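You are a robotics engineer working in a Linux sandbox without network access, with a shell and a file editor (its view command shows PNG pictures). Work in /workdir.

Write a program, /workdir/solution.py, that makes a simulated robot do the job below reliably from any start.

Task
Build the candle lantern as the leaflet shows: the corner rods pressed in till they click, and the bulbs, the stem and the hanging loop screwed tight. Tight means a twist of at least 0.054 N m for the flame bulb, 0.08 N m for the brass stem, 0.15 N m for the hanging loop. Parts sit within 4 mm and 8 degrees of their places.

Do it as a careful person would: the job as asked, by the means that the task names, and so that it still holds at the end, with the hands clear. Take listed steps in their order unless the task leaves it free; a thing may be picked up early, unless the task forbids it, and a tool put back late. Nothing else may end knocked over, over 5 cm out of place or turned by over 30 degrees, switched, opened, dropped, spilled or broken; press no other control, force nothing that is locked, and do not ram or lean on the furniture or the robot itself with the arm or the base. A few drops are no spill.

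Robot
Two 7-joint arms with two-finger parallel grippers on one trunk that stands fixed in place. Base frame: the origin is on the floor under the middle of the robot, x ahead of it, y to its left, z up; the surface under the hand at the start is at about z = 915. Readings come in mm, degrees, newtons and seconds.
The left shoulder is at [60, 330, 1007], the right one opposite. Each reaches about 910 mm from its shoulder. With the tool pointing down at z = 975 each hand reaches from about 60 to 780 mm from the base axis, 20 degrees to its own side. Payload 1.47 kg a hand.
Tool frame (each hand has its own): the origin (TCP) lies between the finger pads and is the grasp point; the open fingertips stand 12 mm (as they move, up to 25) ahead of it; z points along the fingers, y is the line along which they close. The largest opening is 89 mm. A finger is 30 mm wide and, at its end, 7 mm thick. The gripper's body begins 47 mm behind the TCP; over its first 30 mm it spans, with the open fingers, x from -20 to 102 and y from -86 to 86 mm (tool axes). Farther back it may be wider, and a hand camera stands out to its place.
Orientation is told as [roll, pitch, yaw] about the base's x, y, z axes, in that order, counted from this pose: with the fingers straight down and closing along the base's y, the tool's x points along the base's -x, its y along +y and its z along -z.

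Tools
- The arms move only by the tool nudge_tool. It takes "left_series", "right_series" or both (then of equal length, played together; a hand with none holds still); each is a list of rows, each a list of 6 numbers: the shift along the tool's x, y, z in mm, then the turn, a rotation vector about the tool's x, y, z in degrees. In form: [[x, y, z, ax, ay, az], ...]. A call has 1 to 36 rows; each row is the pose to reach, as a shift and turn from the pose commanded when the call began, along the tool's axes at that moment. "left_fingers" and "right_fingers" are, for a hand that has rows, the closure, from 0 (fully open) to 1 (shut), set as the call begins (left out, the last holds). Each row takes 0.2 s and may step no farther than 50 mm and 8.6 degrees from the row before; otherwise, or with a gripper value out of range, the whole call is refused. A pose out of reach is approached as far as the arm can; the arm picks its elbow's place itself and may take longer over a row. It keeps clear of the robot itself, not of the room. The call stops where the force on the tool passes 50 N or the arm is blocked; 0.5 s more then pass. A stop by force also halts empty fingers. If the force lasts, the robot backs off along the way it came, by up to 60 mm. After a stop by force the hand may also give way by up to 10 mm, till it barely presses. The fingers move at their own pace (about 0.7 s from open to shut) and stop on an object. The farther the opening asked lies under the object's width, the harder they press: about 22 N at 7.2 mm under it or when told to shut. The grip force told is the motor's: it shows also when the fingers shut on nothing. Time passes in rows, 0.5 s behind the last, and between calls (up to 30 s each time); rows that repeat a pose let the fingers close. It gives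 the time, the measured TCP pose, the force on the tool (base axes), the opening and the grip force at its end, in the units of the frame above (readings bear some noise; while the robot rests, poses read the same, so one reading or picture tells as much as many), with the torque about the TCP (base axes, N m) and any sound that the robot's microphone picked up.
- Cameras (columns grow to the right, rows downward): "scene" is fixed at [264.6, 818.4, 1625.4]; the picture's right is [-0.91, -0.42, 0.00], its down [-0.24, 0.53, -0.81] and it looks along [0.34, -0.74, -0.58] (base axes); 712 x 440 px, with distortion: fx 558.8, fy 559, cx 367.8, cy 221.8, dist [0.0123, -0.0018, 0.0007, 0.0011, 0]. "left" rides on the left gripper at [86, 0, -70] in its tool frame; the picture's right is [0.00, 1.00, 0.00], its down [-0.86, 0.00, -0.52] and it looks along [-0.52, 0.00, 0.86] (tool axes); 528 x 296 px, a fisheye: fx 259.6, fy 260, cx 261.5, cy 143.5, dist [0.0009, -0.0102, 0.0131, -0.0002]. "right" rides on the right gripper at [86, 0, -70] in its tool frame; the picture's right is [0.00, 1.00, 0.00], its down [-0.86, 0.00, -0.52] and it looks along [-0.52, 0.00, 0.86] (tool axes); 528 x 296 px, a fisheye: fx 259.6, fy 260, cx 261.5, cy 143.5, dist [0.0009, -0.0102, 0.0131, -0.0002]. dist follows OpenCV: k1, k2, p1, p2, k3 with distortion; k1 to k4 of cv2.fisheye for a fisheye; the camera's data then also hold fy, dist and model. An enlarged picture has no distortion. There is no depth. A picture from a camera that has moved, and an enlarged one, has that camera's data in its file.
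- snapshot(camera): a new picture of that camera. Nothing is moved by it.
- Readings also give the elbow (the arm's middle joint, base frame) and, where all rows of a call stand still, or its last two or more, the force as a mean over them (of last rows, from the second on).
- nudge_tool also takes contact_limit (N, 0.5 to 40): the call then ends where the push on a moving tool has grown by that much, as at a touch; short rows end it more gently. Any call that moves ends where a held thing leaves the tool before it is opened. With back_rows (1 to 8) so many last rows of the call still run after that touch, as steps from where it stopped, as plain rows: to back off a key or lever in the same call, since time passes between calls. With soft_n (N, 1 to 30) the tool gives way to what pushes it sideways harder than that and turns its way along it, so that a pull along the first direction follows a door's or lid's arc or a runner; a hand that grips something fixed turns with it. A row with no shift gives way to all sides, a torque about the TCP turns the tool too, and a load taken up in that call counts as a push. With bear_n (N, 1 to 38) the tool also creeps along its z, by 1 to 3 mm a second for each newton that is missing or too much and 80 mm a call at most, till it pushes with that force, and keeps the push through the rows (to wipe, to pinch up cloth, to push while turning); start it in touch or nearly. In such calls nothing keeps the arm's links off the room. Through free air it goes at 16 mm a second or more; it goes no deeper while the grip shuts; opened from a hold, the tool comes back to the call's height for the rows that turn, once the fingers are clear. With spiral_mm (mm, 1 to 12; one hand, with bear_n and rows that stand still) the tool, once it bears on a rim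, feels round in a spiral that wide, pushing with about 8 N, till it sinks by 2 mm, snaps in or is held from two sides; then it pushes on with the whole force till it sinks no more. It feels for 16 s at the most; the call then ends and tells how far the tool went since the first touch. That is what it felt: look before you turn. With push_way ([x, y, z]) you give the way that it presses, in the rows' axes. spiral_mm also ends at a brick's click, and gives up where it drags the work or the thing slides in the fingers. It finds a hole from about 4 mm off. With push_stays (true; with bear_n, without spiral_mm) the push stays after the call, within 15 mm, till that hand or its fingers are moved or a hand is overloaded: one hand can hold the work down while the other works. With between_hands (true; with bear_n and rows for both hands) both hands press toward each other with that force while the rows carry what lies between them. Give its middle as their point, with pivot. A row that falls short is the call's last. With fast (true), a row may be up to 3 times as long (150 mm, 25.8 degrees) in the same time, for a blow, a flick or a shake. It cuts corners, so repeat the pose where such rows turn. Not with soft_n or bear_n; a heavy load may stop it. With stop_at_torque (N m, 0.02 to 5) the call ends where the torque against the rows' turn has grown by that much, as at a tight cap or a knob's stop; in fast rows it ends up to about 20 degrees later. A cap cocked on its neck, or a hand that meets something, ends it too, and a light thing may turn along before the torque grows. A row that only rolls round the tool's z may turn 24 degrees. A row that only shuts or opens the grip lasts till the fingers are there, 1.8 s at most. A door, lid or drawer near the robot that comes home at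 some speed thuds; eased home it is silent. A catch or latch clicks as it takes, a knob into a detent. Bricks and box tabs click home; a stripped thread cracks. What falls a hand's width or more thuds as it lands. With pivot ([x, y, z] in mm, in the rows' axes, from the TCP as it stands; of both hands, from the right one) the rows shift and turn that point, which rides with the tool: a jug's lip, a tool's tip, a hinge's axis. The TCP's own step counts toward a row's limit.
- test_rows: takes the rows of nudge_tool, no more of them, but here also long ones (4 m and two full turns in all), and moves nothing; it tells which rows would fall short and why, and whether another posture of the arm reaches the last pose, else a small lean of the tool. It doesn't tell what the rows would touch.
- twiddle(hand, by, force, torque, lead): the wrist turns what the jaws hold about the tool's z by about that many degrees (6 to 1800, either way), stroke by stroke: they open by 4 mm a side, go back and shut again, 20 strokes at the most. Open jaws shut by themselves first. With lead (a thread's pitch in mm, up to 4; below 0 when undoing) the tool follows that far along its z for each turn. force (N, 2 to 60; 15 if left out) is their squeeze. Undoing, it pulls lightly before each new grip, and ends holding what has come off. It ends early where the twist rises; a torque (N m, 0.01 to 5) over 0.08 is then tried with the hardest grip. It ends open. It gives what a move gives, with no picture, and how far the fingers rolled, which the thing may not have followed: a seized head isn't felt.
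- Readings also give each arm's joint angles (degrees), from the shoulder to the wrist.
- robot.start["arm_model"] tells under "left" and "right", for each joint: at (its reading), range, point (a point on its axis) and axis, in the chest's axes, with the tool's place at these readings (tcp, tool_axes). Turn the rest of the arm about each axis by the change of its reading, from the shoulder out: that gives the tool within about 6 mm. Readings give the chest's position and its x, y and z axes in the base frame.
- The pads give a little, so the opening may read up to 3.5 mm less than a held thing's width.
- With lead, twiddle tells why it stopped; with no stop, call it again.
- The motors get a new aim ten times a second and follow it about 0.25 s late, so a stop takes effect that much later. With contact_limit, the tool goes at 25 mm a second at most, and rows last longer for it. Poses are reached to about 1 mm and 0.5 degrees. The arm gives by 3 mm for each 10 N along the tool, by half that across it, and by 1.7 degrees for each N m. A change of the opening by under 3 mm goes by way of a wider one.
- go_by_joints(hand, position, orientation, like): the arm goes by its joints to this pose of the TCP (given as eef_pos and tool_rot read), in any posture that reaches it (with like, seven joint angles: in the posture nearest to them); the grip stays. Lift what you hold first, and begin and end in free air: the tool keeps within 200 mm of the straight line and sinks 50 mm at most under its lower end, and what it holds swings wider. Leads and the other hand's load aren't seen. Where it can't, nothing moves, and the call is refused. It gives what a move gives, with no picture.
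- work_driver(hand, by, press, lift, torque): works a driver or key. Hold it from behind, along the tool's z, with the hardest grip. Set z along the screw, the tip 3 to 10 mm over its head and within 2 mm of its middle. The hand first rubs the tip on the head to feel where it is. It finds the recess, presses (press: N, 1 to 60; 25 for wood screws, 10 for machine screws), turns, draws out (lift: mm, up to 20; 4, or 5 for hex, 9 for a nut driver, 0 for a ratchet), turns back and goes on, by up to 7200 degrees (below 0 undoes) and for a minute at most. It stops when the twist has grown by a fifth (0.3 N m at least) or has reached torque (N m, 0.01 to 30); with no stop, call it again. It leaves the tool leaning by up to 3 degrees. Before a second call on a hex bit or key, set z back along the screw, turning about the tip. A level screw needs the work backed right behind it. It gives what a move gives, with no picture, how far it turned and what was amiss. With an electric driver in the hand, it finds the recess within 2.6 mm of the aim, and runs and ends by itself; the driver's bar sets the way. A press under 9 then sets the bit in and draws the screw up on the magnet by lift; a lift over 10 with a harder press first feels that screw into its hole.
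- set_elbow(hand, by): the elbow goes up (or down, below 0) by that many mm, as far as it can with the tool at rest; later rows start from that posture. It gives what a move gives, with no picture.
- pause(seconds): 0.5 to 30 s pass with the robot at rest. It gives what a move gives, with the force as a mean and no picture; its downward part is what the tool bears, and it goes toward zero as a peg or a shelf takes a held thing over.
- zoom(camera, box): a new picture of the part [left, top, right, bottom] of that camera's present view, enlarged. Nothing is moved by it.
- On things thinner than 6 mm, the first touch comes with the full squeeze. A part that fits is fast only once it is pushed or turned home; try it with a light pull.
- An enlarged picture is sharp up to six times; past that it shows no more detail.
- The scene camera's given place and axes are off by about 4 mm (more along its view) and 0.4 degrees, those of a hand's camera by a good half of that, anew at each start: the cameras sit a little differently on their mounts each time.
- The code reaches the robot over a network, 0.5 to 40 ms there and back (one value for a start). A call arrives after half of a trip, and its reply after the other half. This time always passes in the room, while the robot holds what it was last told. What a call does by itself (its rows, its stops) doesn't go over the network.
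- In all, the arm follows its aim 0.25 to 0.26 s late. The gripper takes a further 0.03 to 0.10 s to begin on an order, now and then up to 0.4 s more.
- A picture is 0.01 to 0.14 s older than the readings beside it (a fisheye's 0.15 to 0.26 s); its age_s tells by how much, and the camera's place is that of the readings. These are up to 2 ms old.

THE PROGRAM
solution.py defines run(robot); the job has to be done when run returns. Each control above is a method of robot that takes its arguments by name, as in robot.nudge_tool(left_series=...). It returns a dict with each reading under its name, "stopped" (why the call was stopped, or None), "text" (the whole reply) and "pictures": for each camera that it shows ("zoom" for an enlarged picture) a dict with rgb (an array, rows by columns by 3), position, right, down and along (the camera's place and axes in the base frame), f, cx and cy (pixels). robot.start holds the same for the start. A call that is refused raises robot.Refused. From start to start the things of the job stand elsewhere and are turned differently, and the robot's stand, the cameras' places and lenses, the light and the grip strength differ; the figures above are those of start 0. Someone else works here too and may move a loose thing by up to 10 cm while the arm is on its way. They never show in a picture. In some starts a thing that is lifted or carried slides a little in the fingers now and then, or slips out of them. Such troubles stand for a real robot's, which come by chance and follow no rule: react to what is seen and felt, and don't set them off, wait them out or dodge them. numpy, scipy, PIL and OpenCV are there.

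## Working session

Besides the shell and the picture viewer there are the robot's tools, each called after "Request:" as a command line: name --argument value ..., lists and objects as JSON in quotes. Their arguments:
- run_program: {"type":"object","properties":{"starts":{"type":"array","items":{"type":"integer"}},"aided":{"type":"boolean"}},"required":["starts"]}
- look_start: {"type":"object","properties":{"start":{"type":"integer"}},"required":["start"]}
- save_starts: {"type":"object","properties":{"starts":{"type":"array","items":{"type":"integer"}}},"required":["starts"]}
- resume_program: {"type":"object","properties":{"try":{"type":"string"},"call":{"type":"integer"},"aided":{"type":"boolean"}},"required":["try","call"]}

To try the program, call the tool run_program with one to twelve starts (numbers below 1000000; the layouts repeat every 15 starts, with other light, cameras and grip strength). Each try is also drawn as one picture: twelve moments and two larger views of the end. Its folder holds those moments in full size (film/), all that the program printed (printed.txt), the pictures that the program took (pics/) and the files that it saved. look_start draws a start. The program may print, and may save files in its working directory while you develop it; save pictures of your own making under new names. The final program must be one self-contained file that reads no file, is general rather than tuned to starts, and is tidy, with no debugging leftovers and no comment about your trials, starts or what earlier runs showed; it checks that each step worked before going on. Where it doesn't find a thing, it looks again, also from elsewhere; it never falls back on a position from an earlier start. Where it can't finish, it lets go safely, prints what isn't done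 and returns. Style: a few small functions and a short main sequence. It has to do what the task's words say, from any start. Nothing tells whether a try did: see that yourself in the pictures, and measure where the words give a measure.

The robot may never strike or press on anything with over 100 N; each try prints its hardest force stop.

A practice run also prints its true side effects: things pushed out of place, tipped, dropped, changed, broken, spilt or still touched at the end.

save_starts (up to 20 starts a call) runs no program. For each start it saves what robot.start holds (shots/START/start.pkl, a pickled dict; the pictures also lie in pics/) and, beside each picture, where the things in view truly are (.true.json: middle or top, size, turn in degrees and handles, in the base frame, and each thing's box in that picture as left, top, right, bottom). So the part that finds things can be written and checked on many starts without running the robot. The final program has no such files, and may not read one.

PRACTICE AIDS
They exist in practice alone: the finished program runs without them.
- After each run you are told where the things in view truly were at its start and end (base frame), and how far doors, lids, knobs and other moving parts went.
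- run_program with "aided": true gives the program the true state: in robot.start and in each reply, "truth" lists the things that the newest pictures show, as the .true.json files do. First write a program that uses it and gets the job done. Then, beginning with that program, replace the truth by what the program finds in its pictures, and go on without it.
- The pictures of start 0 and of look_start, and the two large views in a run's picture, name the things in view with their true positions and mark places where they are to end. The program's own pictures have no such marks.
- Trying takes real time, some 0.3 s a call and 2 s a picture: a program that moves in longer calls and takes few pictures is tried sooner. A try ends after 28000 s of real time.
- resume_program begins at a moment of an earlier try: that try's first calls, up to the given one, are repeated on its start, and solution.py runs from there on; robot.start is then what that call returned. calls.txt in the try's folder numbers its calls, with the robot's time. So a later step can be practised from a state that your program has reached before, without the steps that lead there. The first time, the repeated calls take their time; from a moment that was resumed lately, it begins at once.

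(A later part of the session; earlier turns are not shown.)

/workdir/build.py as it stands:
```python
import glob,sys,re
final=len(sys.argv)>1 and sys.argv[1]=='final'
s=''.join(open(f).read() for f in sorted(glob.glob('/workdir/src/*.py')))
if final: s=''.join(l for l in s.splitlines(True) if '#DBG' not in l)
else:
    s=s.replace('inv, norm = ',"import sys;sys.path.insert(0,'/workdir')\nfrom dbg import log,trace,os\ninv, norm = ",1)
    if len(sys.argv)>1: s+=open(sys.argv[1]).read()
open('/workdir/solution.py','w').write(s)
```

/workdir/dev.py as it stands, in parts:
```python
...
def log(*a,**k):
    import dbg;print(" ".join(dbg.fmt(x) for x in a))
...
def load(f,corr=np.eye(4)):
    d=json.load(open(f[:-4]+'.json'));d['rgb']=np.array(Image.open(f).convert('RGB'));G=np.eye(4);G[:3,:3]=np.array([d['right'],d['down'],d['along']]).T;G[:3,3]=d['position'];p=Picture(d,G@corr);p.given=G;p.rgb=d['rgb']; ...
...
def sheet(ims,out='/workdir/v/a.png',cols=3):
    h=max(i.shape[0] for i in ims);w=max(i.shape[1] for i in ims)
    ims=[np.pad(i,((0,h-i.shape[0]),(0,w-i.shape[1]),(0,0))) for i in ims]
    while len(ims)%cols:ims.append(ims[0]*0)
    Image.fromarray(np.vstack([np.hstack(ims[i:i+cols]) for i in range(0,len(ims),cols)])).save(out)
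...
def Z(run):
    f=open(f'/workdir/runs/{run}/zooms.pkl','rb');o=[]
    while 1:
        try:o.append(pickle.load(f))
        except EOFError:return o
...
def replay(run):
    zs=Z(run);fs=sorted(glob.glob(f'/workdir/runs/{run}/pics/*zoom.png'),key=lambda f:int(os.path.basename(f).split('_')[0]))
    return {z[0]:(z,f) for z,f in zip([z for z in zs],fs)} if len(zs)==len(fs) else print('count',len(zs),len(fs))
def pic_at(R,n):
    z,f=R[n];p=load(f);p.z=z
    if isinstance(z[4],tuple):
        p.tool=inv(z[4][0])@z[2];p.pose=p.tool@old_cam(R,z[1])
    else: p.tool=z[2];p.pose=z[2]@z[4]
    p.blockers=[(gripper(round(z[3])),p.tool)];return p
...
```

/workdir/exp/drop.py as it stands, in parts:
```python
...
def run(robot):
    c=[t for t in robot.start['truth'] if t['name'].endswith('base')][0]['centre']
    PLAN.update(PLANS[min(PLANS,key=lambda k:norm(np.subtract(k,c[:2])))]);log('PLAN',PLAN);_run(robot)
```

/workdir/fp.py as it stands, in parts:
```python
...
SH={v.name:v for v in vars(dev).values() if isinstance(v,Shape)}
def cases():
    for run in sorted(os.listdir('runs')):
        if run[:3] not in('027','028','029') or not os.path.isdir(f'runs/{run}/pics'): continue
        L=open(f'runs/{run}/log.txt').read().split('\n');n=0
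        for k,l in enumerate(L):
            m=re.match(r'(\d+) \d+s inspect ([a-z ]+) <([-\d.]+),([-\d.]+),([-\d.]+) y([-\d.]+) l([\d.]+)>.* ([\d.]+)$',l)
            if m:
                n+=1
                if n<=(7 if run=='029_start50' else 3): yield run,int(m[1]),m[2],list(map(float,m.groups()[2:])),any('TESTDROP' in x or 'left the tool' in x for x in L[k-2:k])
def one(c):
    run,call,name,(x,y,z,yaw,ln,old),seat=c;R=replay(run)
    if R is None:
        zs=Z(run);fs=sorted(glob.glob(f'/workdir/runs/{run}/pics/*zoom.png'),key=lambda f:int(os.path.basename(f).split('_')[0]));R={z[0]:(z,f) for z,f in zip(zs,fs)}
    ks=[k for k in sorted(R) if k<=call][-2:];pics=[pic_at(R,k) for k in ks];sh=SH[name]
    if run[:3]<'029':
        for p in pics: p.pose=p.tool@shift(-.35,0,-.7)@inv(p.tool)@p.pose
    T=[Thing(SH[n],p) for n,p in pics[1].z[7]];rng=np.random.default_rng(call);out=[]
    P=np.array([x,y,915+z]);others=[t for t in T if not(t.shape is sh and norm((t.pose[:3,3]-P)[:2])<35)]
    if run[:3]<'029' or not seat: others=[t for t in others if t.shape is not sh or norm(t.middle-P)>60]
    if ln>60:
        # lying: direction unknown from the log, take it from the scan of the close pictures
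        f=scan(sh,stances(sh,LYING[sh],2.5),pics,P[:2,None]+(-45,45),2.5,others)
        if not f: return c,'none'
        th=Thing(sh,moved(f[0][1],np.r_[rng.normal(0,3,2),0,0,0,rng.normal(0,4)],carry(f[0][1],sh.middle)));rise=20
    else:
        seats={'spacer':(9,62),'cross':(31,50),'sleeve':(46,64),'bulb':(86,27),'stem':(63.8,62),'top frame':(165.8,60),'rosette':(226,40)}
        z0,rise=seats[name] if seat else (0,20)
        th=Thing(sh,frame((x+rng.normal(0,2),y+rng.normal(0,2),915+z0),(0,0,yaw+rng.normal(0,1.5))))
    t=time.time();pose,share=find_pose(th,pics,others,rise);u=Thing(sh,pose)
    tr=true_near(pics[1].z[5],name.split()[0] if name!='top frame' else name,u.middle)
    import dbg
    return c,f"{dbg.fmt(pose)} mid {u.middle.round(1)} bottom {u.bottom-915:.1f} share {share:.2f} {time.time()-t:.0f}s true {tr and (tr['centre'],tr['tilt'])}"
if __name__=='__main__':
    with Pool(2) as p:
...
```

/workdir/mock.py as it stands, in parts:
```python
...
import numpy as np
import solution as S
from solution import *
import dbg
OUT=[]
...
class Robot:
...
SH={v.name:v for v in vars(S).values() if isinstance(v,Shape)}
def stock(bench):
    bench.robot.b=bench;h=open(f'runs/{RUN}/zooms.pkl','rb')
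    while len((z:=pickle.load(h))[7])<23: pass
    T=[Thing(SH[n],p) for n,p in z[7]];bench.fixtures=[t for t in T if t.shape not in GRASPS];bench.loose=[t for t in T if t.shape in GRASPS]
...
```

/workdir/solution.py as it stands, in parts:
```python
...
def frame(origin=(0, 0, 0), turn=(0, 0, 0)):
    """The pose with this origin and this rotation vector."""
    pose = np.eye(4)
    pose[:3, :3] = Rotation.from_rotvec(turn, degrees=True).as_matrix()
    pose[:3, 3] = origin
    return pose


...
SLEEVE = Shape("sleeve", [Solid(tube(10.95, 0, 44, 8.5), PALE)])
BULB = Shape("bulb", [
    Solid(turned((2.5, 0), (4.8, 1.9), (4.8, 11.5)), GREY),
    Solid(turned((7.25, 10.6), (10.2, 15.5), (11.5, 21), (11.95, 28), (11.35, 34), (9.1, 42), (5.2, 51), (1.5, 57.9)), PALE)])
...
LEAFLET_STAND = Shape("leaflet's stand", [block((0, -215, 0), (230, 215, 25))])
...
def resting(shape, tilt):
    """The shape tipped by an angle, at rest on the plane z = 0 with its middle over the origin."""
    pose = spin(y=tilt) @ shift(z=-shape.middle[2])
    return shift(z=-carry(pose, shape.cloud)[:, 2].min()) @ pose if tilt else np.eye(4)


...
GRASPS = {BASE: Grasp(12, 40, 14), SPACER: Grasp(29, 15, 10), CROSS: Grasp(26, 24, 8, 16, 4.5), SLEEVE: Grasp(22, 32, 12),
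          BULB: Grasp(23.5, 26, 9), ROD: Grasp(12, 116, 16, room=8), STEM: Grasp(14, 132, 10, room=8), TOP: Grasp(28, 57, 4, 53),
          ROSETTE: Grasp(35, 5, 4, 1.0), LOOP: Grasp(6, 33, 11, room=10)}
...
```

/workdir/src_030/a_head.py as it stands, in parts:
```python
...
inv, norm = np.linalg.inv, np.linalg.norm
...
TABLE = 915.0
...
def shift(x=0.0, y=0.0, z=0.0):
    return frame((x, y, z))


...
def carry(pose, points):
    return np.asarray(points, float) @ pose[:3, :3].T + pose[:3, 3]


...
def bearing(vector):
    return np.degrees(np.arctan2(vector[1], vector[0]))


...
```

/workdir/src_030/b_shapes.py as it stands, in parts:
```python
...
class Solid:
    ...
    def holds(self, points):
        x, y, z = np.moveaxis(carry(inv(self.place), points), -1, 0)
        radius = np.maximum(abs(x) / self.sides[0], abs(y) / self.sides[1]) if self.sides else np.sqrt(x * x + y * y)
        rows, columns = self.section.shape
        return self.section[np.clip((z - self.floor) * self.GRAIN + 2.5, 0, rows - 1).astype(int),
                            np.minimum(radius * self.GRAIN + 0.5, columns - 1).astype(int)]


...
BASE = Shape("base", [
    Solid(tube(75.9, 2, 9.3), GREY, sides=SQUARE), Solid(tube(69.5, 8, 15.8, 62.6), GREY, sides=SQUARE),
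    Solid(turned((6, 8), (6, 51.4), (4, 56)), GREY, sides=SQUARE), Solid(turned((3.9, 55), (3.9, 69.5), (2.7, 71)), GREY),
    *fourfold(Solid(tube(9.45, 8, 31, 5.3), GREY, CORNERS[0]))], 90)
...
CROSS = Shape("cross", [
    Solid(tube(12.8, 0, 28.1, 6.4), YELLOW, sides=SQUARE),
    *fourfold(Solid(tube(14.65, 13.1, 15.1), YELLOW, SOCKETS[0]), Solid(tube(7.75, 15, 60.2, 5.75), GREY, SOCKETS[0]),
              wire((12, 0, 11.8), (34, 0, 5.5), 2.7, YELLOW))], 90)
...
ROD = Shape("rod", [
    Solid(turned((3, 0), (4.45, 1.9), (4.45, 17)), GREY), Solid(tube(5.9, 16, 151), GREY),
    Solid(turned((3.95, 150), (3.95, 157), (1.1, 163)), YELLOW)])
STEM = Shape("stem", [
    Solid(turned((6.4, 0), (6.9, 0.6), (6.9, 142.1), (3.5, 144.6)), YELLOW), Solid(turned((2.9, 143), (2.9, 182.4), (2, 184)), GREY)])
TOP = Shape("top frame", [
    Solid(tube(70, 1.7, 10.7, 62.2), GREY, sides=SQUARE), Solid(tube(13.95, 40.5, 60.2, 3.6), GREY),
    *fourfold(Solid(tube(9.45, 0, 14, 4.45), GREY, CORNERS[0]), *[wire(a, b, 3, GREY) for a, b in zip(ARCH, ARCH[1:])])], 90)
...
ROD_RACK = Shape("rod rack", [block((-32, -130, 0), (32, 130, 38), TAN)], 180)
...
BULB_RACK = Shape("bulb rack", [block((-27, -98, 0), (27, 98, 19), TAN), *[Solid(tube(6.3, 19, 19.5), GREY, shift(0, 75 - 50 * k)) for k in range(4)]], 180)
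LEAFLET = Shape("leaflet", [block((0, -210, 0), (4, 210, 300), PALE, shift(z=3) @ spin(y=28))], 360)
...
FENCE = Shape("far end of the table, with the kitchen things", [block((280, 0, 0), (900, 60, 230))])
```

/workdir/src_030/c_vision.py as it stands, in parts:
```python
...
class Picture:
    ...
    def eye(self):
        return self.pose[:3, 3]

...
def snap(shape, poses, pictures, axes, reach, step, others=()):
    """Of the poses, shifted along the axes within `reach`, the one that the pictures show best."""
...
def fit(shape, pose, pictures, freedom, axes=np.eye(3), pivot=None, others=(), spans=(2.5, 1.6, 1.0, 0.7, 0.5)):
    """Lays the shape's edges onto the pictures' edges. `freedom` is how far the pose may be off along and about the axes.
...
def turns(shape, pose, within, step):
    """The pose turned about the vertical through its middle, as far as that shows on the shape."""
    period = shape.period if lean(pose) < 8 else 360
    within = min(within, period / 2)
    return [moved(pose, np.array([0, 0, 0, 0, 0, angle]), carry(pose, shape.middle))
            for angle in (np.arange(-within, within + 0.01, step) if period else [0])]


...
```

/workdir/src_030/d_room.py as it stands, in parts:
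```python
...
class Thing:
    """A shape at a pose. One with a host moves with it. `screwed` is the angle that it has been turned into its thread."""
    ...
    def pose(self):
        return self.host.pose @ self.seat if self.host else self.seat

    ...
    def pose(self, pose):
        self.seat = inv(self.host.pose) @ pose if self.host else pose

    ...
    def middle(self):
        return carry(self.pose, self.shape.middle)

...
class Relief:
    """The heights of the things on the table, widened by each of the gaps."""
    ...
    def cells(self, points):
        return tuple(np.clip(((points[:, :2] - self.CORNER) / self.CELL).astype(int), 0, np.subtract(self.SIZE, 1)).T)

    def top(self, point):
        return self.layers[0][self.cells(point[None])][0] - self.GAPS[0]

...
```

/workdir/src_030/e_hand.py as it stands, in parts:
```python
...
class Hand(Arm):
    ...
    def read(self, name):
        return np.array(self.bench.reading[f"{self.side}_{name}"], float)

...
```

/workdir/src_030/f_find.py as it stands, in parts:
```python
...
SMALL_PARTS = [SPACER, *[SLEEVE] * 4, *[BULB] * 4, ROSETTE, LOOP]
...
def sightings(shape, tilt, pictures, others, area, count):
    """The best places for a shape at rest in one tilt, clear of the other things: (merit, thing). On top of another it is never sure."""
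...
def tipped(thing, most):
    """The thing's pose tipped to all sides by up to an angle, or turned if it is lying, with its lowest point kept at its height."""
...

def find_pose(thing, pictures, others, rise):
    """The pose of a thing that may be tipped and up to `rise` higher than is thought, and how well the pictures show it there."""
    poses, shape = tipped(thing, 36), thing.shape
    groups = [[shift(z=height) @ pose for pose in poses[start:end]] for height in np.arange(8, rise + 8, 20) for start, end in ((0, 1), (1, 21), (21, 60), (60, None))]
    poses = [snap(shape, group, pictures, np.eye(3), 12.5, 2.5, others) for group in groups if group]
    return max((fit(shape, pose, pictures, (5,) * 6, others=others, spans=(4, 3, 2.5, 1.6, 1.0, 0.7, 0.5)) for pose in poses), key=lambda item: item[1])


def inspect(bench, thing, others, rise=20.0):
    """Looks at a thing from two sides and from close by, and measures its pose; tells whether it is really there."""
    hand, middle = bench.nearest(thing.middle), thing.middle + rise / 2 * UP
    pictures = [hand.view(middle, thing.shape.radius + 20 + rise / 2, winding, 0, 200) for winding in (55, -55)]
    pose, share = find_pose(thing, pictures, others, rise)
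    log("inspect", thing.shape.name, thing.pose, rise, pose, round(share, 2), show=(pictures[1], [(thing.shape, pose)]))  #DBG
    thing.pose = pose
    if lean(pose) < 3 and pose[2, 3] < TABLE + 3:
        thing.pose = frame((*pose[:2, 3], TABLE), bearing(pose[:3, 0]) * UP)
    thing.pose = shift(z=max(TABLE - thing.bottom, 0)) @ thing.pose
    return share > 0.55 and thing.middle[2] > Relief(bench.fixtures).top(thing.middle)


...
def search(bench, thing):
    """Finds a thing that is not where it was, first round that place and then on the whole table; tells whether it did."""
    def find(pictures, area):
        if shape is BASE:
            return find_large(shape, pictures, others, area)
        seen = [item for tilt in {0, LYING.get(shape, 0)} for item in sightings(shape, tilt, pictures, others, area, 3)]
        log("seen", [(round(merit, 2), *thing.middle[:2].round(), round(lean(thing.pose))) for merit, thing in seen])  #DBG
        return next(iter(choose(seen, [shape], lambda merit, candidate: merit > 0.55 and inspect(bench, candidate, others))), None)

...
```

```bash
cd /workdir; python3 - <<'EOF'
def sub(f,a,b):
    s=open(f).read(); assert s.count(a)==1,(f,a,s.count(a))
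    open(f,'w').write(s.replace(a,b))
F='src/f_find.py'
sub(F,'''def inspect(bench, thing, others, rise=20.0):
    """Looks at a thing from two sides and from close by, and measures its pose; tells whether it is really there."""
    hand, middle''','''def overlap(thing, others):
    """The share of a thing that lies inside the others."""
    points = carry(thing.pose, thing.shape.skin - 1.2 * thing.shape.normals)
    return np.any([solid.holds(carry(inv(pose), points)) for shape, pose in others for solid in shape.solids], 0).mean()


def inspect(bench, thing, others, rise=None):
    """Looks at a thing from two sides and from close by, and measures its pose; tells whether it is really there.
    It may be up to `rise` higher than is thought, or else as high as the others may prop it up."""
    rise = rise or np.clip(Relief(others).top(carry(thing.pose, thing.shape.cloud)) - TABLE, 20, max(thing.shape.radius, 20))
    hand, middle''')
sub(F,"return share > 0.55 and thing.middle[2] > Relief(bench.fixtures).top(thing.middle)","return share > 0.55 and overlap(thing, others) < 0.25")
sub(F,"sightings(shape, tilt, pictures, others, area, 3)]","sightings(shape, tilt, pictures, others, area, 4)]")
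sub('src/d_room.py','''    def top(self, point):
        return self.layers[0][self.cells(point[None])][0] - self.GAPS[0]''','''    def top(self, points):
        """The greatest height under the points."""
        return self.layers[0][self.cells(np.atleast_2d(points))].max() - self.GAPS[0]''')
s=open('fp.py').read()
s=s.replace("not in('027','028','029')","not in RUNS").replace("def cases():","RUNS=sys.argv[1].split(',')\ndef cases():").replace("n<=(7 if run=='029_start50' else 3)","n<=(7 if run=='029_start50' or run[:3]=='030' else 3)")
s=s.replace("rise=20\n    else","rise=None\n    else").replace("else (0,20)","else (0,None)")
s=s.replace("t=time.time();pose","rise=rise or np.clip(Relief(others).top(carry(th.pose,sh.cloud))-TABLE,20,max(sh.radius,20));t=time.time();pose")
s=s.replace("share {share:.2f}","rise {rise:.0f} share {share:.2f} ov {overlap(u,others):.2f}")
s=s.replace("if run[:3]<'029' or not seat: others=","if run[:3]<'029': others=")
s=s.replace("others=[t for t in T if not(t.shape is sh and norm((t.pose[:3,3]-P)[:2])<35)]","others=[t for t in T if not(t.shape is sh and (norm((t.pose[:3,3]-P)[:2])<35 or sh in(TOP,CROSS)))]")
open('fp.py','w').write(s)
EOF
ls runs/030_start49/pics | wc -l; (time python3 fp.py 027,028,029,030) 2>&1 | cut -c1-210
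```

```text
648
7105 49 bulb [26.1, -50.1, 99.1, 0.57] 0 | <405.7,43.3,21.6 y-45.6 l96.3> mid [388.7  66.6 933.4] bottom 6.6 rise 20 share 0.82 ov 0.00 0s true ([389.0, 67.0, 934.0], 96)
7105 53 rosette [0.0, -0.3, 0.0, 0.48] 0 | <384.6,61.1,-0.8 y2.6 l3.1> mid [384.7  61.2 918.2] bottom -1.7 rise 20 share 0.57 ov 0.00 0s true ([385.0, 61.0, 919.0], 0)
7105 60 rosette [0.0, 0.5, 0.0, 0.17] 0 | <856.4,-423.5,-6.6 y1.5 l1.5> mid [ 856.4 -423.4  912.4] bottom -7.1 rise 20 share 0.23 ov 0.00 0s true ([385.0, 61.0, 919.0], 0)
7107 61 sleeve [0.0, -1.4, 0.0, 0.63] 0 | <667.0,15.8,0.1 y1.0 l0.4> mid [667.   15.9 937.1] bottom 0.1 rise 20 share 0.91 ov 0.00 0s true ([667.0, 16.0, 937.0], 0)
7108 54 bulb [12.4, 10.1, 96.4, 0.64] 0 | <364.2,-361.6,13.5 y24.6 l96.4> mid [ 335.5 -364.1  925.3] bottom -1.5 rise 20 share 0.82 ov 0.00 0s true ([336.0, -364.0, 926.0], 96)
7111 53 bulb [13.2, -173.3, 97.2, 0.65] 0 | <449.8,180.7,13.7 y-147.2 l96.4> mid [478.4 183.8 925.5] bottom -1.4 rise 20 share 0.86 ov 0.00 0s true ([478.0, 184.0, 926.0], 96)
7111 60 spacer [0.0, 2.4, 0.0, 0.94] 0 | <692.8,-35.5,0.8 y3.5 l0.3> mid [692.8 -35.5 926.8] bottom 0.7 rise 20 share 0.91 ov 0.00 0s true ([693.0, -36.0, 926.0], 0)
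7113 64 sleeve [0.0, -1.4, 0.0, 0.66] 0 | <767.6,-1.1,2.0 y-1.5 l0.4> mid [767.5  -1.2 939. ] bottom 1.9 rise 20 share 0.94 ov 0.00 0s true ([767.0, -1.0, 937.0], 0)
7118 49 bulb [16.8, 58.1, 94.6, 0.51] 0 | <841.1,351.5,14.5 y87.3 l95.6> mid [834.5 323.5 926.6] bottom -0.2 rise 25 share 0.66 ov 0.81 1s true ([799.0, -123.0, 944.0], 0)
7118 53 bulb [15.0, 70.6, 96.5, 0.47] 0 | <871.1,425.2,7.3 y-118.3 l67.9> mid [856.  403.  933.2] bottom 3.6 rise 34 share 0.54 ov 0.48 0s true ([799.0, -123.0, 944.0], 0)
7118 59 bulb [14.7, 178.8, 96.2, 0.35] 0 | <456.7,95.1,44.1 y-175.2 l132.9> mid [477.7  97.4 939.4] bottom 3.5 rise 20 share 0.33 ov 0.00 1s true ([546.0, -184.0, 944.0], 0)
8120 61 bulb [20.1, -55.3, 96.4, 0.78] 0 | <405.6,43.6,21.2 y-74.3 l96.3> mid [388.7  66.8 933. ] bottom 6.2 rise 20 share 0.84 ov 0.00 0s true None
8122 51 sleeve [0.0, -1.4, 0.0, 0.58] 0 | <666.9,15.3,-0.2 y-1.2 l0.9> mid [667.1  15.6 936.8] bottom -0.4 rise 20 share 0.66 ov 0.00 0s true None
8123 50 bulb [11.8, 5.6, 96.1, 0.75] 0 | <364.1,-361.3,13.2 y10.3 l96.3> mid [ 335.4 -363.7  925. ] bottom -1.8 rise 20 share 0.80 ov 0.00 0s true None
8123 282 bulb [11.7, 11.6, 95.7, 0.74] 0 | <364.1,-361.3,13.1 y11.5 l95.8> mid [ 335.4 -363.8  925.1] bottom -1.7 rise 20 share 0.77 ov 0.00 0s true None
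8126 49 bulb [12.3, 177.7, 96.1, 0.78] 0 | <449.6,180.8,13.4 y170.1 l95.7> mid [478.2 184.  925.5] bottom -1.3 rise 20 share 0.81 ov 0.00 0s true None
8126 280 bulb [12.5, -172.6, 96.5, 0.79] 0 | <449.7,180.6,13.6 y155.6 l96.3> mid [478.3 183.7 925.4] bottom -1.4 rise 20 share 0.85 ov 0.00 1s true None
8126 301 bulb [12.7, -169.9, 96.6, 0.82] 0 | <449.6,180.7,13.7 y176.1 l96.2> mid [478.2 183.9 925.6] bottom -1.2 rise 20 share 0.85 ov 0.00 1s true None
945 49 bulb [21.5, -50.9, 96.3, 0.79] 0 | <405.7,43.3,21.4 y-46.6 l96.2> mid [388.8  66.6 933.3] bottom 6.5 rise 20 share 0.79 ov 0.00 0s true ([389.0, 66.0, 934.0], 96)
945 81 spacer [61.6, -83.2, 0.1, 0.23] 1 | <551.4,116.2,85.6 y-81.7 l28.3> mid [ 551.4  111.  1010.3] bottom 78.6 rise 62 share 0.33 ov 0.00 2s true ([547.0, 154.0, 935.0], 0)
945 124 spacer [0.0, -2.5, 0.0, 0.23] 0 | <546.7,154.1,8.5 y-4.0 l0.1> mid [546.7 154.1 934.5] bottom 8.4 rise 24 share 0.97 ov 0.01 1s true ([547.0, 154.0, 935.0], 0)
946 130 cross [31.3, 3.3, 0.1, 0.86] 1 | <391.0,135.7,31.3 y3.3 l0.1> mid [391.  135.7 976.4] bottom 31.3 rise 50 share 0.86 ov 0.00 13s true ([391.0, 136.0, 976.0], 0)
946 453 top frame [166.3, 3.1, 0.1, 0.76] 1 | <389.8,135.9,166.2 y3.1 l0.1> mid [ 389.9  135.9 1111.3] bottom 166.0 rise 60 share 0.76 ov 0.01 24s true ([390.0, 136.0, 1111.0], 0)
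946 488 rosette [239.1, -100.9, 3.1, 0.39] 1 | <390.4,136.2,239.5 y-100.7 l36.6> mid [ 388.   136.4 1157.7] bottom 229.2 rise 40 share 0.87 ov 0.00 1s true ([388.0, 136.0, 1158.0], 37)
947 144 sleeve [11.8, 134.1, 90.8, 0.82] 0 | <360.2,-193.4,11.8 y-172.6 l90.7> mid [ 368.3 -213.9  926.5] bottom 0.3 rise 27 share 0.83 ov 0.00 1s true ([368.0, -214.0, 926.0], 90)
947 217 sleeve [11.2, 172.4, 90.6, 0.81] 0 | <360.4,-193.4,11.2 y-171.7 l90.6> mid [ 368.4 -213.9  926. ] bottom -0.2 rise 27 share 0.81 ov 0.00 1s true ([368.0, -214.0, 926.0], 90)
947 230 sleeve [10.8, 87.8, 89.3, 0.84] 0 | <376.6,-234.2,10.8 y34.1 l89.3> mid [ 368.5 -213.8  926. ] bottom -0.2 rise 27 share 0.84 ov 0.96 1s true ([368.0, -214.0, 926.0], 90)
948 54 bulb [13.8, -0.7, 95.9, 0.77] 0 | <364.4,-361.5,13.8 y-2.8 l95.9> mid [ 335.7 -364.   925.8] bottom -1.0 rise 20 share 0.77 ov 0.00 0s true ([336.0, -364.0, 926.0], 96)
950 67 spacer [8.7, -58.0, 0.2, 0.96] 1 | <528.7,119.4,8.7 y-59.1 l0.2> mid [528.7 119.4 934.7] bottom 8.7 rise 62 share 0.95 ov 0.01 2s true ([529.0, 119.0, 935.0], 0)
950 121 sleeve [46.5, 46.6, 0.2, 0.97] 1 | <529.8,71.9,46.5 y46.9 l0.2> mid [529.9  71.8 983.5] bottom 46.5 rise 64 share 0.97 ov 0.00 2s true ([530.0, 72.0, 983.0], 0)
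950 207 bulb [86.9, 33.2, 0.2, 0.92] 1 | <483.7,118.0,86.9 y32.9 l0.2> mid [ 483.6  118.1 1030.9] bottom 86.9 rise 27 share 0.92 ov 0.00 1s true ([484.0, 118.0, 1030.0], 0)
950 441 stem [61.0, 35.8, 0.7, 0.62] 1 | <537.9,126.5,59.2 y37.4 l0.1> mid [ 537.8  126.6 1066.2] bottom 59.2 rise 62 share 0.81 ov 0.00 16s true None
951 65 bulb [13.5, -175.7, 96.0, 0.79] 0 | <449.6,180.4,13.1 y-170.3 l95.2> mid [478.2 183.7 925.5] bottom -1.3 rise 20 share 0.82 ov 0.00 0s true ([478.0, 184.0, 926.0], 96)
951 159 cross [30.5, -88.3, 0.1, 0.85] 1 | <485.4,35.3,30.5 y-88.3 l0.1> mid [485.4  35.4 975.6] bottom 30.4 rise 50 share 0.85 ov 0.00 13s true ([486.0, 35.0, 976.0], 0)
951 558 top frame [165.7, 1.8, 0.1, 0.74] 1 | <484.6,35.6,165.7 y1.8 l0.1> mid [ 484.7   35.6 1110.8] bottom 165.5 rise 60 share 0.74 ov 0.01 24s true ([485.0, 36.0, 1111.0], 0)
049 99 cross [0.0, 1.6, 0.0, 0.79] 0 | <620.2,398.2,-1.8 y0.6 l0.2> mid [620.2 398.3 943.3] bottom -1.8 rise 20 share 0.79 ov 0.00 4s true ([620.0, 398.0, 945.0], 0)
049 128 cross [0.0, 29.5, 0.0, 0.8] 0 | <538.5,164.7,13.0 y31.4 l16.8> mid [536.5 156.2 956.8] bottom 7.7 rise 31 share 0.79 ov 0.00 9s true ([536.0, 157.0, 958.0], 17)
049 509 top frame [0.0, 18.0, 0.0, 0.28] 0 | <493.0,153.9,69.1 y20.8 l20.9> mid [ 485.7  161.8 1012.3] bottom 35.0 rise 111 share 0.29 ov 0.02 53s true ([487.0, 160.0, 1015.0], 28)
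049 515 top frame [0.0, -17.3, 0.0, 0.29] 0 | <532.1,114.6,20.7 y-17.4 l15.3> mid [537.5 108.7 964.8] bottom -5.5 rise 111 share 0.28 ov 0.14 54s true ([487.0, 160.0, 1015.0], 28)
049 521 top frame [0.0, -10.2, 0.0, 0.29] 0 | <538.9,128.9,46.5 y-13.3 l8.4> mid [543.  127.2 991.3] bottom 34.1 rise 111 share 0.29 ov 0.04 52s true ([487.0, 160.0, 1015.0], 28)
049 567 top frame [0.0, -9.8, 0.0, 0.33] 0 | <522.6,108.1,14.4 y-11.4 l6.7> mid [525.2 110.4 959.3] bottom 2.5 rise 111 share 0.37 ov 0.24 53s true ([487.0, 160.0, 1015.0], 28)
049 573 top frame [0.0, 24.1, 0.0, 0.28] 0 | <497.7,145.6,46.2 y26.5 l8.2> mid [494.1 148.  991. ] bottom 31.9 rise 111 share 0.31 ov 0.02 53s true ([487.0, 160.0, 1015.0], 28)
053 61 sleeve [0.0, 0.9, 0.0, 0.63] 0 | <767.2,-1.0,0.5 y2.5 l0.4> mid [767.2  -0.8 937.5] bottom 0.5 rise 20 share 0.64 ov 0.00 0s true ([767.0, 0.0, 937.0], 0)
053 116 spacer [0.0, 4.4, 0.0, 0.89] 1 | <403.5,149.8,-0.1 y4.9 l0.4> mid [403.5 149.8 925.9] bottom -0.2 rise 62 share 0.88 ov 0.00 2s true ([403.0, 150.0, 926.0], 0)
053 378 rod [6.3, -90.0, 90.0, 1.0] 0 | <628.7,11.7,64.9 y32.6 l112.2> mid [563.2 -25.6 949.1] bottom 1.9 rise 82 share 0.74 ov 0.00 12s true ([613.0, -37.0, 1004.0], 0)
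053 382 rod [5.9, -89.7, 90.0, 0.91] 0 | <625.0,9.7,62.5 y28.9 l112.1> mid [559.4 -27.8 946.8] bottom -0.3 rise 82 share 0.73 ov 0.00 12s true ([613.0, -37.0, 1004.0], 0)
053 396 rod [6.1, -91.4, 90.0, 0.95] 0 | <579.1,75.6,9.4 y71.3 l90.4> mid [576.5  -5.8 923.8] bottom 2.5 rise 38 share 0.43 ov 0.00 4s true ([612.0, 15.0, 1005.0], 2)
053 409 rod [4.1, -91.7, 90.0, 0.8] 0 | <618.5,6.4,59.7 y26.6 l112.1> mid [552.8 -30.9 944. ] bottom -3.1 rise 38 share 0.89 ov 0.00 4s true ([613.0, -37.0, 1004.0], 0)
053 422 rod [3.8, -91.8, 90.0, 0.81] 0 | <590.8,70.0,1.6 y94.0 l90.1> mid [588.1 -11.5 916.5] bottom -4.5 rise 40 share 0.89 ov 0.48 4s true ([613.0, -37.0, 1004.0], 0)
054 129 spacer [20.4, -152.0, 90.0, 0.91] 0 | <513.5,12.7,22.0 y70.8 l90.4> mid [503.7   7.6 936.9] bottom 6.9 rise 20 share 0.92 ov 0.07 1s true ([504.0, 7.0, 938.0], 90)
054 488 stem [1.3, -88.8, 90.0, 0.46] 0 | <447.4,-370.5,9.4 y113.8 l88.2> mid [ 448.7 -278.5  927.3] bottom 2.5 rise 20 share 0.61 ov 0.34 4s true None
054 492 stem [0.0, 0.3, 0.0, 0.88] 0 | <563.3,-194.6,-0.3 y-0.4 l3.5> mid [ 568.8 -195.4 1006.5] bottom -0.7 rise 20 share 0.89 ov 0.00 4s true None
054 509 stem [0.4, -5.2, 3.4, 0.89] 0 | <570.7,-194.6,-0.5 y-4.0 l0.4> mid [ 570.4 -193.9 1006.5] bottom -0.6 rise 20 share 0.89 ov 0.00 4s true None
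055 149 sleeve [0.0, 0.2, 0.0, 0.94] 0 | <454.5,-43.3,0.3 y-0.2 l0.4> mid [454.6 -43.4 937.3] bottom 0.2 rise 20 share 0.95 ov 0.00 0s true ([454.0, -44.0, 937.0], 0)
055 196 sleeve [11.8, -179.8, 90.0, 0.58] 0 | <446.1,86.0,57.4 y-91.8 l109.5> mid [449.2 106.5 965.1] bottom 32.4 rise 27 share 0.45 ov 0.00 1s true ([345.0, 153.0, 983.0], 0)
055 263 sleeve [11.7, -1.3, 90.0, 0.34] 0 | <334.5,153.3,69.3 y176.9 l115.2> mid [354.4 152.7 974.9] bottom 40.7 rise 27 share 0.45 ov 0.08 1s true ([345.0, 153.0, 983.0], 0)
055 271 sleeve [0.0, -0.5, 0.0, 0.37] 0 | <335.8,129.5,0.3 y-0.2 l26.0> mid [339.5 138.4 935.1] bottom -4.4 rise 27 share 0.47 ov 0.15 1s true ([345.0, 153.0, 983.0], 0)
055 328 sleeve [15.5, -0.1, 90.0, 0.37] 0 | <378.2,-445.5,20.4 y-179.7 l100.4> mid [ 399.9 -445.1  931.5] bottom 1.7 rise 20 share 0.33 ov 0.00 0s true ([390.0, 105.0, 983.0], 0)
055 332 sleeve [11.3, -0.6, 90.0, 0.34] 0 | <288.8,-445.5,9.5 y172.3 l90.1> mid [ 288.7 -467.5  924.4] bottom -1.6 rise 20 share 0.38 ov 0.00 0s true ([390.0, 105.0, 983.0], 0)
055 336 sleeve [0.0, 2.5, 0.0, 0.25] 0 | <310.1,-440.0,8.1 y3.6 l1.3> mid [ 309.6 -440.   945.1] bottom 7.9 rise 20 share 0.27 ov 0.00 0s true ([390.0, 105.0, 983.0], 0)
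056 129 cross [0.0, -1.6, 0.0, 0.76] 0 | <578.0,268.4,-0.0 y-1.7 l0.3> mid [578.  268.5 945.1] bottom -0.1 rise 20 share 0.76 ov 0.00 4s true ([578.0, 269.0, 945.0], 0)
056 521 top frame [0.0, -9.4, 0.0, 0.63] 0 | <467.4,298.2,-0.7 y-9.4 l0.1> mid [467.5 298.2 944.4] bottom -0.9 rise 20 share 0.62 ov 0.00 8s true ([467.0, 299.0, 945.0], 0)
057 100 cross [0.0, -38.3, 0.0, 0.8] 0 | <552.5,200.1,0.9 y-38.6 l7.1> mid [554.8 203.  945.7] bottom -0.7 rise 20 share 0.80 ov 0.00 4s true ([555.0, 203.0, 946.0], 7)
057 492 top frame [0.0, 15.9, 0.0, 0.63] 0 | <415.7,426.0,-0.4 y15.8 l0.1> mid [415.7 426.  944.7] bottom -0.5 rise 20 share 0.62 ov 0.00 8s true ([416.0, 426.0, 945.0], 0)
057 529 top frame [0.0, 18.0, 0.0, 0.58] 0 | <505.7,213.6,23.2 y19.6 l18.5> mid [502.5 222.5 966.7] bottom -0.7 rise 111 share 0.58 ov 0.00 48s true ([502.0, 223.0, 967.0], 18)
058 111 spacer [9.0, 2.0, 0.0, 0.26] 1 | <490.3,48.8,72.1 y3.2 l33.1> mid [484.3  49.2 996.4] bottom 64.0 rise 62 share 0.27 ov 0.01 2s true ([324.0, 42.0, 926.0], 0)
058 171 spacer [0.0, -1.6, 0.0, 0.96] 0 | <323.7,41.7,-0.1 y-0.8 l0.0> mid [323.7  41.7 925.9] bottom -0.1 rise 20 share 0.95 ov 0.00 0s true ([324.0, 42.0, 926.0], 0)
multiprocessing.pool.RemoteTraceback: 
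"""
Traceback (most recent call last):
  File "/workdir/fp.py", line 32, in one
    z0,rise=seats[name] if seat else (0,None)
            ~~~~~^^^^^^
KeyError: 'rod'
"""

The above exception was the direct cause of the following exception:

Traceback (most recent call last):
  File "/workdir/fp.py", line 40, in <module>
    for c,o in p.imap(one,list(cases())): print(c[0][2:3]+c[0][9:],c[1],c[2],c[3][2:],int(c[4]),'|',o,flush=True)
               ~~~~~~^^^^^^^^^^^^^^^^^^^
KeyError: 'rod'

real	4m44.914s
user	9m19.200s
sys	0m0.923s
```

```bash
cd /workdir; python3 - <<'EOF'
def sub(f,a,b):
    s=open(f).read(); assert s.count(a)==1,(f,a,s.count(a))
    open(f,'w').write(s.replace(a,b))
F='src/f_find.py'
s=open(F).read()
a=s.index('def find_pose');b=s.index('def overlap')
s=s[:a]+'''def find_pose(thing, pictures, others, rise):
    """The pose of a thing that may be tipped and up to `rise` higher than is thought, and how well the pictures show it there."""
    def best_of(groups):
        poses = [snap(shape, group, pictures, np.eye(3), 12.5, 2.5, others) for group in groups if group]
        fits = [fit(shape, pose, pictures, (5,) * 6, others=others, spans=(4, 3, 2.5, 1.6, 1.0, 0.7, 0.5)) for pose in poses]
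        return max(fits, key=lambda item: item[1])

    shape, poses, bands = thing.shape, tipped(thing, 36), (slice(1), slice(1, 21), slice(21, 60), slice(60, None))
    pose, share = best_of([shift(z=height) @ pose for pose in poses[band]] for height in np.arange(8, rise + 8, 20) for band in bands)
    if share < 0.5:
        pose, share = best_of([turn for near in tipped(Thing(shape, pose), 12) for turn in turns(shape, near, 12, 4)] for _ in range(1))
    return pose, share


'''+s[b:]
open(F,'w').write(s)
s=open('fp.py').read()
s=s.replace("for c,o in p.imap(one,list(cases()))","for c,o in p.imap(one,[c for c in cases() if len(sys.argv)<3 or re.search(sys.argv[2],f'{c[0]} {c[1]} {c[2]}')])")
s=s.replace("'stem':(63.8,62),","'stem':(63.8,62),'rod':(14.7,20),'loop':(0,40),").replace("n<=(7 if","n<=(27 if")
open('fp.py','w').write(s)
EOF
(time python3 fp.py 030 'start49 (509|573|594|652|692|742) ') 2>&1 | cut -c1-210
```

```text
049 509 top frame [0.0, 18.0, 0.0, 0.28] 0 | <495.8,148.6,71.0 y26.7 l27.6> mid [ 488.   160.1 1012.7] bottom 31.8 rise 111 share 0.65 ov 0.00 61s true ([487.0, 160.0, 1015.0], 28)
049 573 top frame [0.0, 24.1, 0.0, 0.28] 0 | <496.6,148.8,65.0 y24.0 l20.1> mid [ 488.9  155.7 1008.2] bottom 31.5 rise 111 share 0.31 ov 0.02 60s true ([487.0, 160.0, 1015.0], 28)
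049 594 top frame [0.0, 24.7, 0.0, 0.29] 0 | <496.3,148.6,71.0 y26.7 l27.7> mid [ 488.4  160.2 1012.7] bottom 31.6 rise 111 share 0.62 ov 0.00 61s true ([487.0, 160.0, 1015.0], 28)
049 652 top frame [0.0, 17.2, 0.0, 0.29] 0 | <495.9,148.9,71.0 y26.6 l27.6> mid [ 488.   160.4 1012.7] bottom 31.8 rise 111 share 0.64 ov 0.00 63s true ([487.0, 160.0, 1015.0], 28)
049 692 top frame [0.0, 24.2, 0.0, 0.27] 0 | <495.9,148.7,70.8 y26.7 l27.6> mid [ 488.   160.2 1012.5] bottom 31.6 rise 111 share 0.65 ov 0.00 53s true ([487.0, 160.0, 1015.0], 28)
049 742 top frame [0.0, 23.2, 0.0, 0.36] 0 | <495.5,149.0,70.8 y26.7 l27.4> mid [ 487.6  160.4 1012.5] bottom 31.7 rise 111 share 0.63 ov 0.00 48s true ([487.0, 160.0, 1015.0], 28)

real	2m55.758s
user	5m25.405s
sys	0m18.582s
```

```bash
cd /workdir; python3 - <<'EOF'
def sub(f,a,b):
    s=open(f).read(); assert s.count(a)==1,(f,a,s.count(a))
    open(f,'w').write(s.replace(a,b))
F='src/f_find.py'
sub(F,"best_of([turn for near in tipped(Thing(shape, pose), 12) for turn in turns(shape, near, 12, 4)] for _ in range(1))","best_of([[turn for near in tipped(Thing(shape, pose), 12) for turn in turns(shape, near, 12, 4)]])")
sub(F,"return share > 0.55 and overlap","return share > (0.48 if thing.shape is TOP else 0.55) and overlap")
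EOF
grep -n "top frame" runs/030_start59/log.txt | cut -c1-150; python3 - <<'EOF'
from dev import *
run='030_start59';R=replay(run)
L=open(f'runs/{run}/log.txt').read()
n=int(re.search(r'(\d+) \d+s load top',L)[1]);m=int(re.search(r'(\d+) \d+s locate top',L)[1])
ims=[]
for k in (m,n-1):
    p=pic_at(R,k);ims.append(cv2.resize(p.rgb,None,fx=1.5,fy=1.5,interpolation=cv2.INTER_CUBIC))
sheet(ims,cols=2)
EOF
```

```text
8:45 76s large top frame 0.57 0.73 <415.3,331.4,0.0 y32.2 l0.0>
196:490 1058s room top frame 31.8 305.5
197:490 1058s plan top frame 31.8 left 0 0 <415.3,331.4,0.0 y32.2 l0.0>
198:492 1062s locate top frame <416.3,331.5,0.0 y32.3 l0.0> 0.69 [0.96 0.08]
200:495 1066s took top frame left 0 o 28 g 24.1 [-0.12 0.01 76.7]
201:501 1073s load top frame [0.41 0.01 -0.04 0.19 0.19 0.16] 0.73 <484.2,36.3,224.7 y-2.1 l0.3>
204:508 1082s check top frame [-0.62 -0.67 1.05 -0.13 0.1 0.11] 0.75
```

View /workdir/v/a.png

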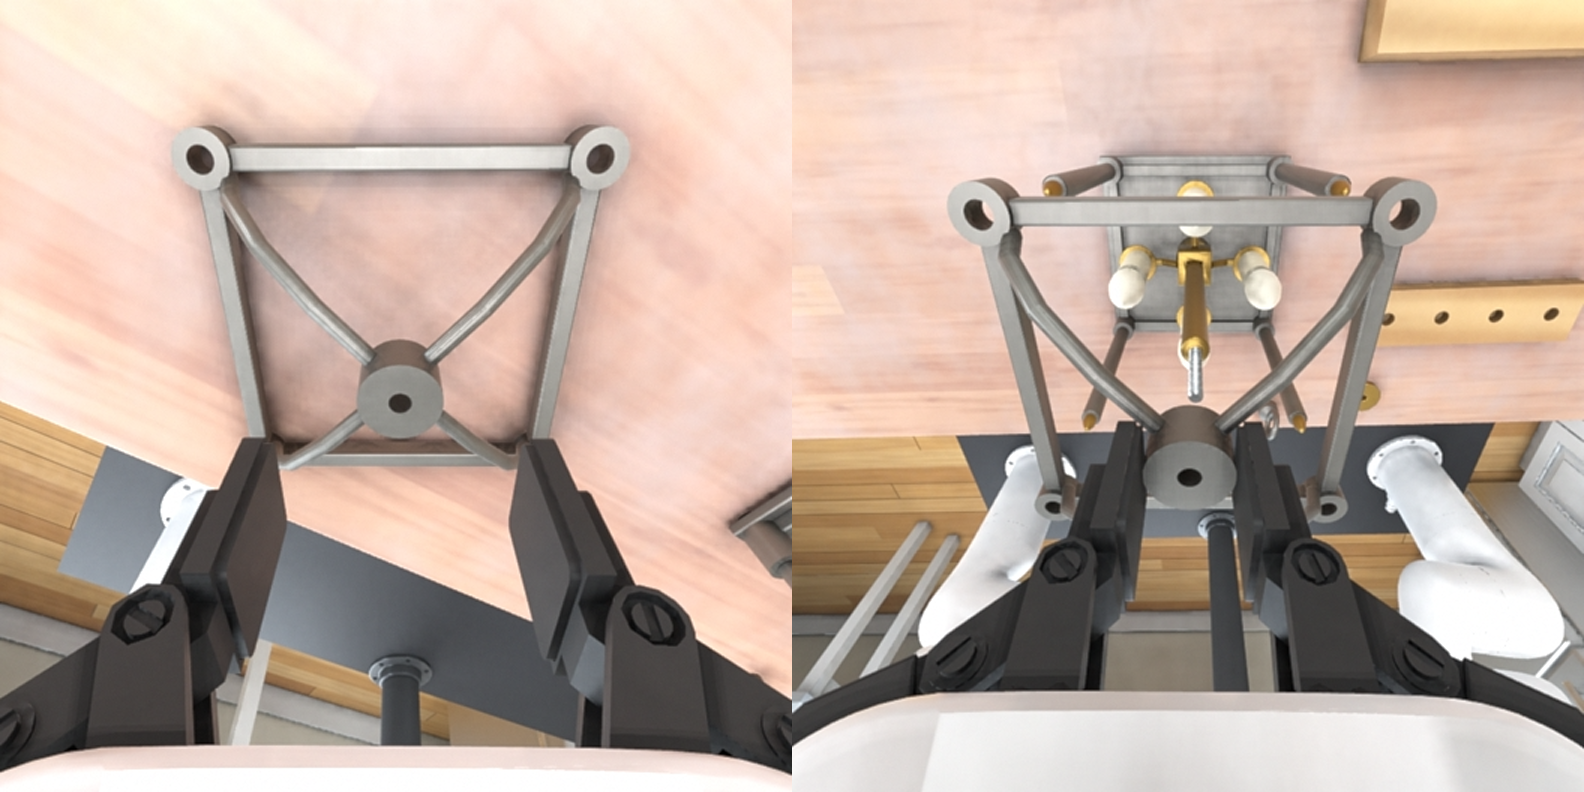

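```bash
cd /workdir; cat > lay.py <<'EOF'
from dev import *
import dev
SH={v.name:v for v in vars(dev).values() if isinstance(v,Shape)}
out={}
for d in sorted(glob.glob('runs/02[6789]*')+glob.glob('runs/03*')):
    n=int(d.split('start')[1])%15
    try: zs=Z(os.path.basename(d))
    except Exception as e: continue
    z=next((z for z in zs if len(z)>7 and len(z[7])>=24),None)
    if z: out[n]=z[7]
pickle.dump(out,open('layouts.pkl','wb'))
print(sorted(out))
from scipy.spatial import cKDTree
for n,T in sorted(out.items()):
    T=[Thing(SH[a],p) for a,p in T];f=lambda s:next(t for t in T if t.shape is s)
    g=[]
    for t in T:
        if t.shape in SMALL_PARTS:
            P=np.concatenate([carry(o.pose,o.shape.cloud)[:,:2] for o in T if o is not t and o.shape not in(LEAFLET,FENCE,ROD,STEM)])
            g.append(cKDTree(P).query(carry(t.pose,t.shape.cloud)[:,:2])[0].min())
    S=np.array([t.middle[:2] for t in T if t.shape in SMALL_PARTS])
    print(n,*[(s.name,*f(s).pose[:2,3].round().astype(int).tolist(),int(bearing(f(s).pose[:3,0]))) for s in(BASE,ROD_RACK,BULB_RACK,LEAFLET)],'small',S.min(0).round(),S.max(0).round(),'gaps',np.sort(g).round())
import matplotlib
EOF
python3 lay.py 2>&1 | cut -c1-260
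```

```text
[0, 1, 2, 3, 4, 5, 6, 7, 8, 9, 10, 11, 12, 13, 14]
0 ('base', 537, 125, -53) ('rod rack', 607, -230, 5) ('bulb rack', 421, -220, 0) ('leaflet', 797, 119, 0) small [ 332. -217.] [574. 163.] gaps [ 0.  0.  0.  0.  0.  0.  0.  0.  0. 46. 67.]
1 ('base', 615, 58, -5) ('rod rack', 695, -222, -1) ('bulb rack', 421, -220, 0) ('leaflet', 785, 86, -2) small [ 313. -360.] [581. 198.] gaps [29. 30. 37. 42. 43. 43. 51. 54. 61. 64. 68.]
2 ('base', 519, 131, 36) ('rod rack', 625, -181, -12) ('bulb rack', 420, -170, 0) ('leaflet', 845, 65, 7) small [ 326. -304.] [771. 169.] gaps [26. 27. 37. 37. 43. 51. 60. 72. 77. 79. 99.]
3 ('base', 654, -28, -23) ('rod rack', 592, -305, 0) ('bulb rack', 429, -270, 5) ('leaflet', 814, 99, -5) small [ 330. -368.] [697. 107.] gaps [17. 23. 25. 29. 35. 45. 52. 58. 62. 75. 77.]
4 ('base', 522, 114, -11) ('rod rack', 630, -152, 0) ('bulb rack', 420, -120, 0) ('leaflet', 806, 200, 2) small [ 304. -179.] [755. 257.] gaps [37. 44. 44. 45. 54. 57. 58. 62. 83. 84. 93.]
5 ('base', 529, 118, 1) ('rod rack', 615, -134, 9) ('bulb rack', 420, -121, 0) ('leaflet', 830, 189, 10) small [ 328. -266.] [704. 251.] gaps [24. 24. 36. 38. 38. 50. 52. 54. 55. 65. 79.]
6 ('base', 542, 40, 1) ('rod rack', 653, -251, 0) ('bulb rack', 420, -220, 0) ('leaflet', 760, 254, -5) small [ 296. -290.] [754. 184.] gaps [  4.  25.  25.  26.  26.  27.  38.  40.  41.  52. 109.]
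7 ('base', 621, 30, 9) ('rod rack', 640, -225, 0) ('bulb rack', 420, -220, 0) ('leaflet', 831, 142, 11) small [ 339. -360.] [722. 176.] gaps [31. 32. 32. 32. 34. 37. 43. 56. 56. 56. 84.]
8 ('base', 619, 222, -4) ('rod rack', 611, -86, -2) ('bulb rack', 421, -71, 0) ('leaflet', 847, 196, 10) small [ 298. -173.] [767. 229.] gaps [28. 31. 31. 41. 42. 44. 45. 47. 51. 51. 81.]
9 ('base', 578, -28, -11) ('rod rack', 669, -263, -11) ('bulb rack', 420, -268, 0) ('leaflet', 786, -43, 3) small [ 342. -401.] [742. 140.] gaps [28. 32. 36. 42. 47. 48. 48. 51. 55. 66. 75.]
10 ('base', 622, 42, 17) ('rod rack', 628, -257, 3) ('bulb rack', 470, -220, 0) ('leaflet', 873, 41, 1) small [ 382. -363.] [810. 205.] gaps [32. 34. 36. 37. 37. 41. 41. 51. 56. 67. 68.]
11 ('base', 456, 135, -9) ('rod rack', 627, -109, -18) ('bulb rack', 420, -120, 0) ('leaflet', 824, 188, 0) small [ 321. -255.] [744. 212.] gaps [28. 28. 33. 36. 40. 41. 42. 46. 50. 55. 56.]
12 ('base', 514, 94, -11) ('rod rack', 624, -143, -1) ('bulb rack', 420, -170, 0) ('leaflet', 849, 129, 7) small [ 332. -323.] [733. 231.] gaps [ 27.  31.  31.  31.  31.  37.  39.  42.  42.  59. 110.]
13 ('base', 518, 28, -3) ('rod rack', 636, -209, 0) ('bulb rack', 421, -219, 0) ('leaflet', 795, 217, -16) small [ 334. -362.] [800.  22.] gaps [23. 26. 26. 29. 29. 42. 48. 49. 51. 52. 61.]
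14 ('base', 551, 71, -1) ('rod rack', 644, -219, -1) ('bulb rack', 420, -220, 0) ('leaflet', 803, 101, 6) small [ 311. -252.] [726. 142.] gaps [29. 31. 34. 37. 40. 41. 41. 48. 51. 74. 74.]
Traceback (most recent call last):
  File "/workdir/lay.py", line 23, in <module>
    import matplotlib
ModuleNotFoundError: No module named 'matplotlib'
```

```bash
cd /workdir; python3 build.py; cp solution.py sol_mock.py; cat > mock2.py <<'EOF'
import sys,pickle,time,io,contextlib
src=open('mock.py').read().replace('import solution as S','import sol_mock as S').replace('from solution import','from sol_mock import')
exec(src[:src.index('def stock(bench)')])
from scipy.spatial import cKDTree
L=pickle.load(open('layouts.pkl','rb'))
def gap(t,T):
    P=np.concatenate([carry(o.pose,o.shape.cloud)[:,:2] for o in T if o.shape not in(LEAFLET,FENCE,ROD,STEM)])
    return cKDTree(P).query(carry(t.pose,t.shape.cloud)[:,:2])[0].min()
def layout(seed):
    r=np.random.default_rng(seed);T=[Thing(SH[a],p) for a,p in L[1+seed%14]];f=lambda s:next(t for t in T if t.shape is s)
    K=[t for t in T if t.shape in(LEAFLET,LEAFLET_STAND,FENCE,ROD_RACK,BULB_RACK,ROD,STEM)]
    for s,j in((BASE,60),(CROSS,35),(TOP,35)):
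        for _ in range(999):
            t=Thing(s,frame(f(s).pose[:3,3]+[*r.uniform(-j,j,2),0],(0,0,r.uniform(-25,25) if s is BASE else r.uniform(0,90))))
            if gap(t,K)>25 and t.pose[0,3]<(660 if s is BASE else 715): break
        K.append(t)
    lying=r.random()<.3;y0=f(BULB_RACK).pose[1,3]
    for s in SMALL_PARTS:
        while 1:
            p=np.array([r.uniform(297,812),r.uniform(y0-145,y0+130+(100 if r.random()<.5 else 0)) if s in(SLEEVE,BULB) and r.random()<.6 else r.uniform(y0+50,y0+440),TABLE])
            t=Thing(s,frame(p,(0,0,r.uniform(0,360)))@resting(s,96 if s is BULB and lying else 0))
            if min(norm(p[:2]-(60,330)),norm(p[:2]-(60,-330)))<795 and gap(t,K)>(12 if t.lying else 23) and Relief(K[:8]).top(p)<TABLE and all(norm((o.middle-p)[:2])>75 for o in K if o.shape in(BASE,TOP)): break
        lying=lying and s is not BULB;K.append(t)
    return K
class Stop(Exception):pass
def stop(bench,*a): raise Stop
S.search=stop
def one(seed):
    def stock(bench):
        bench.robot.b=bench;T=layout(seed);bench.fixtures=[t for t in T if t.shape not in GRASPS];bench.loose=[t for t in T if t.shape in GRASPS]
    S.take_stock=stock;OUT.clear();t=time.time();buf=io.StringIO()
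    with contextlib.redirect_stdout(buf):
        try: run(Robot(seed%15))
        except Stop: print('STOP')
    ms=[(float(re.search(r' (-?[\d.]+) (left|right|None)',o)[1]),o.split(' <')[0][5:],o) for o in OUT if o.startswith('plan')]
    return f"== {seed} {time.time()-t:.0f}s {buf.getvalue().strip()!r} moves {[o.split(' <')[0][9:] for o in OUT if o.startswith('set down')]} low {[m[2][5:] for m in sorted(ms)[:3] if m[0]<20]} {[o for o in OUT if o.startswith(('REACH','TROUBLE'))][:4]}"
if __name__=='__main__':
    for s in sys.argv[1:]:
        for seed in (range(*map(int,s.split('-'))) if '-' in s else [int(s)]): print(one(seed),flush=True)
EOF
python3 mock2.py 0-3 2>&1 | cut -c1-500
```

```text
== 0 36s 'The lantern is built.' moves ['base', 'loop'] low [] []
== 1 40s 'The lantern is built.' moves ['rosette'] low [] []
== 2 46s 'The lantern is built.' moves ['base', 'loop'] low [] []
```

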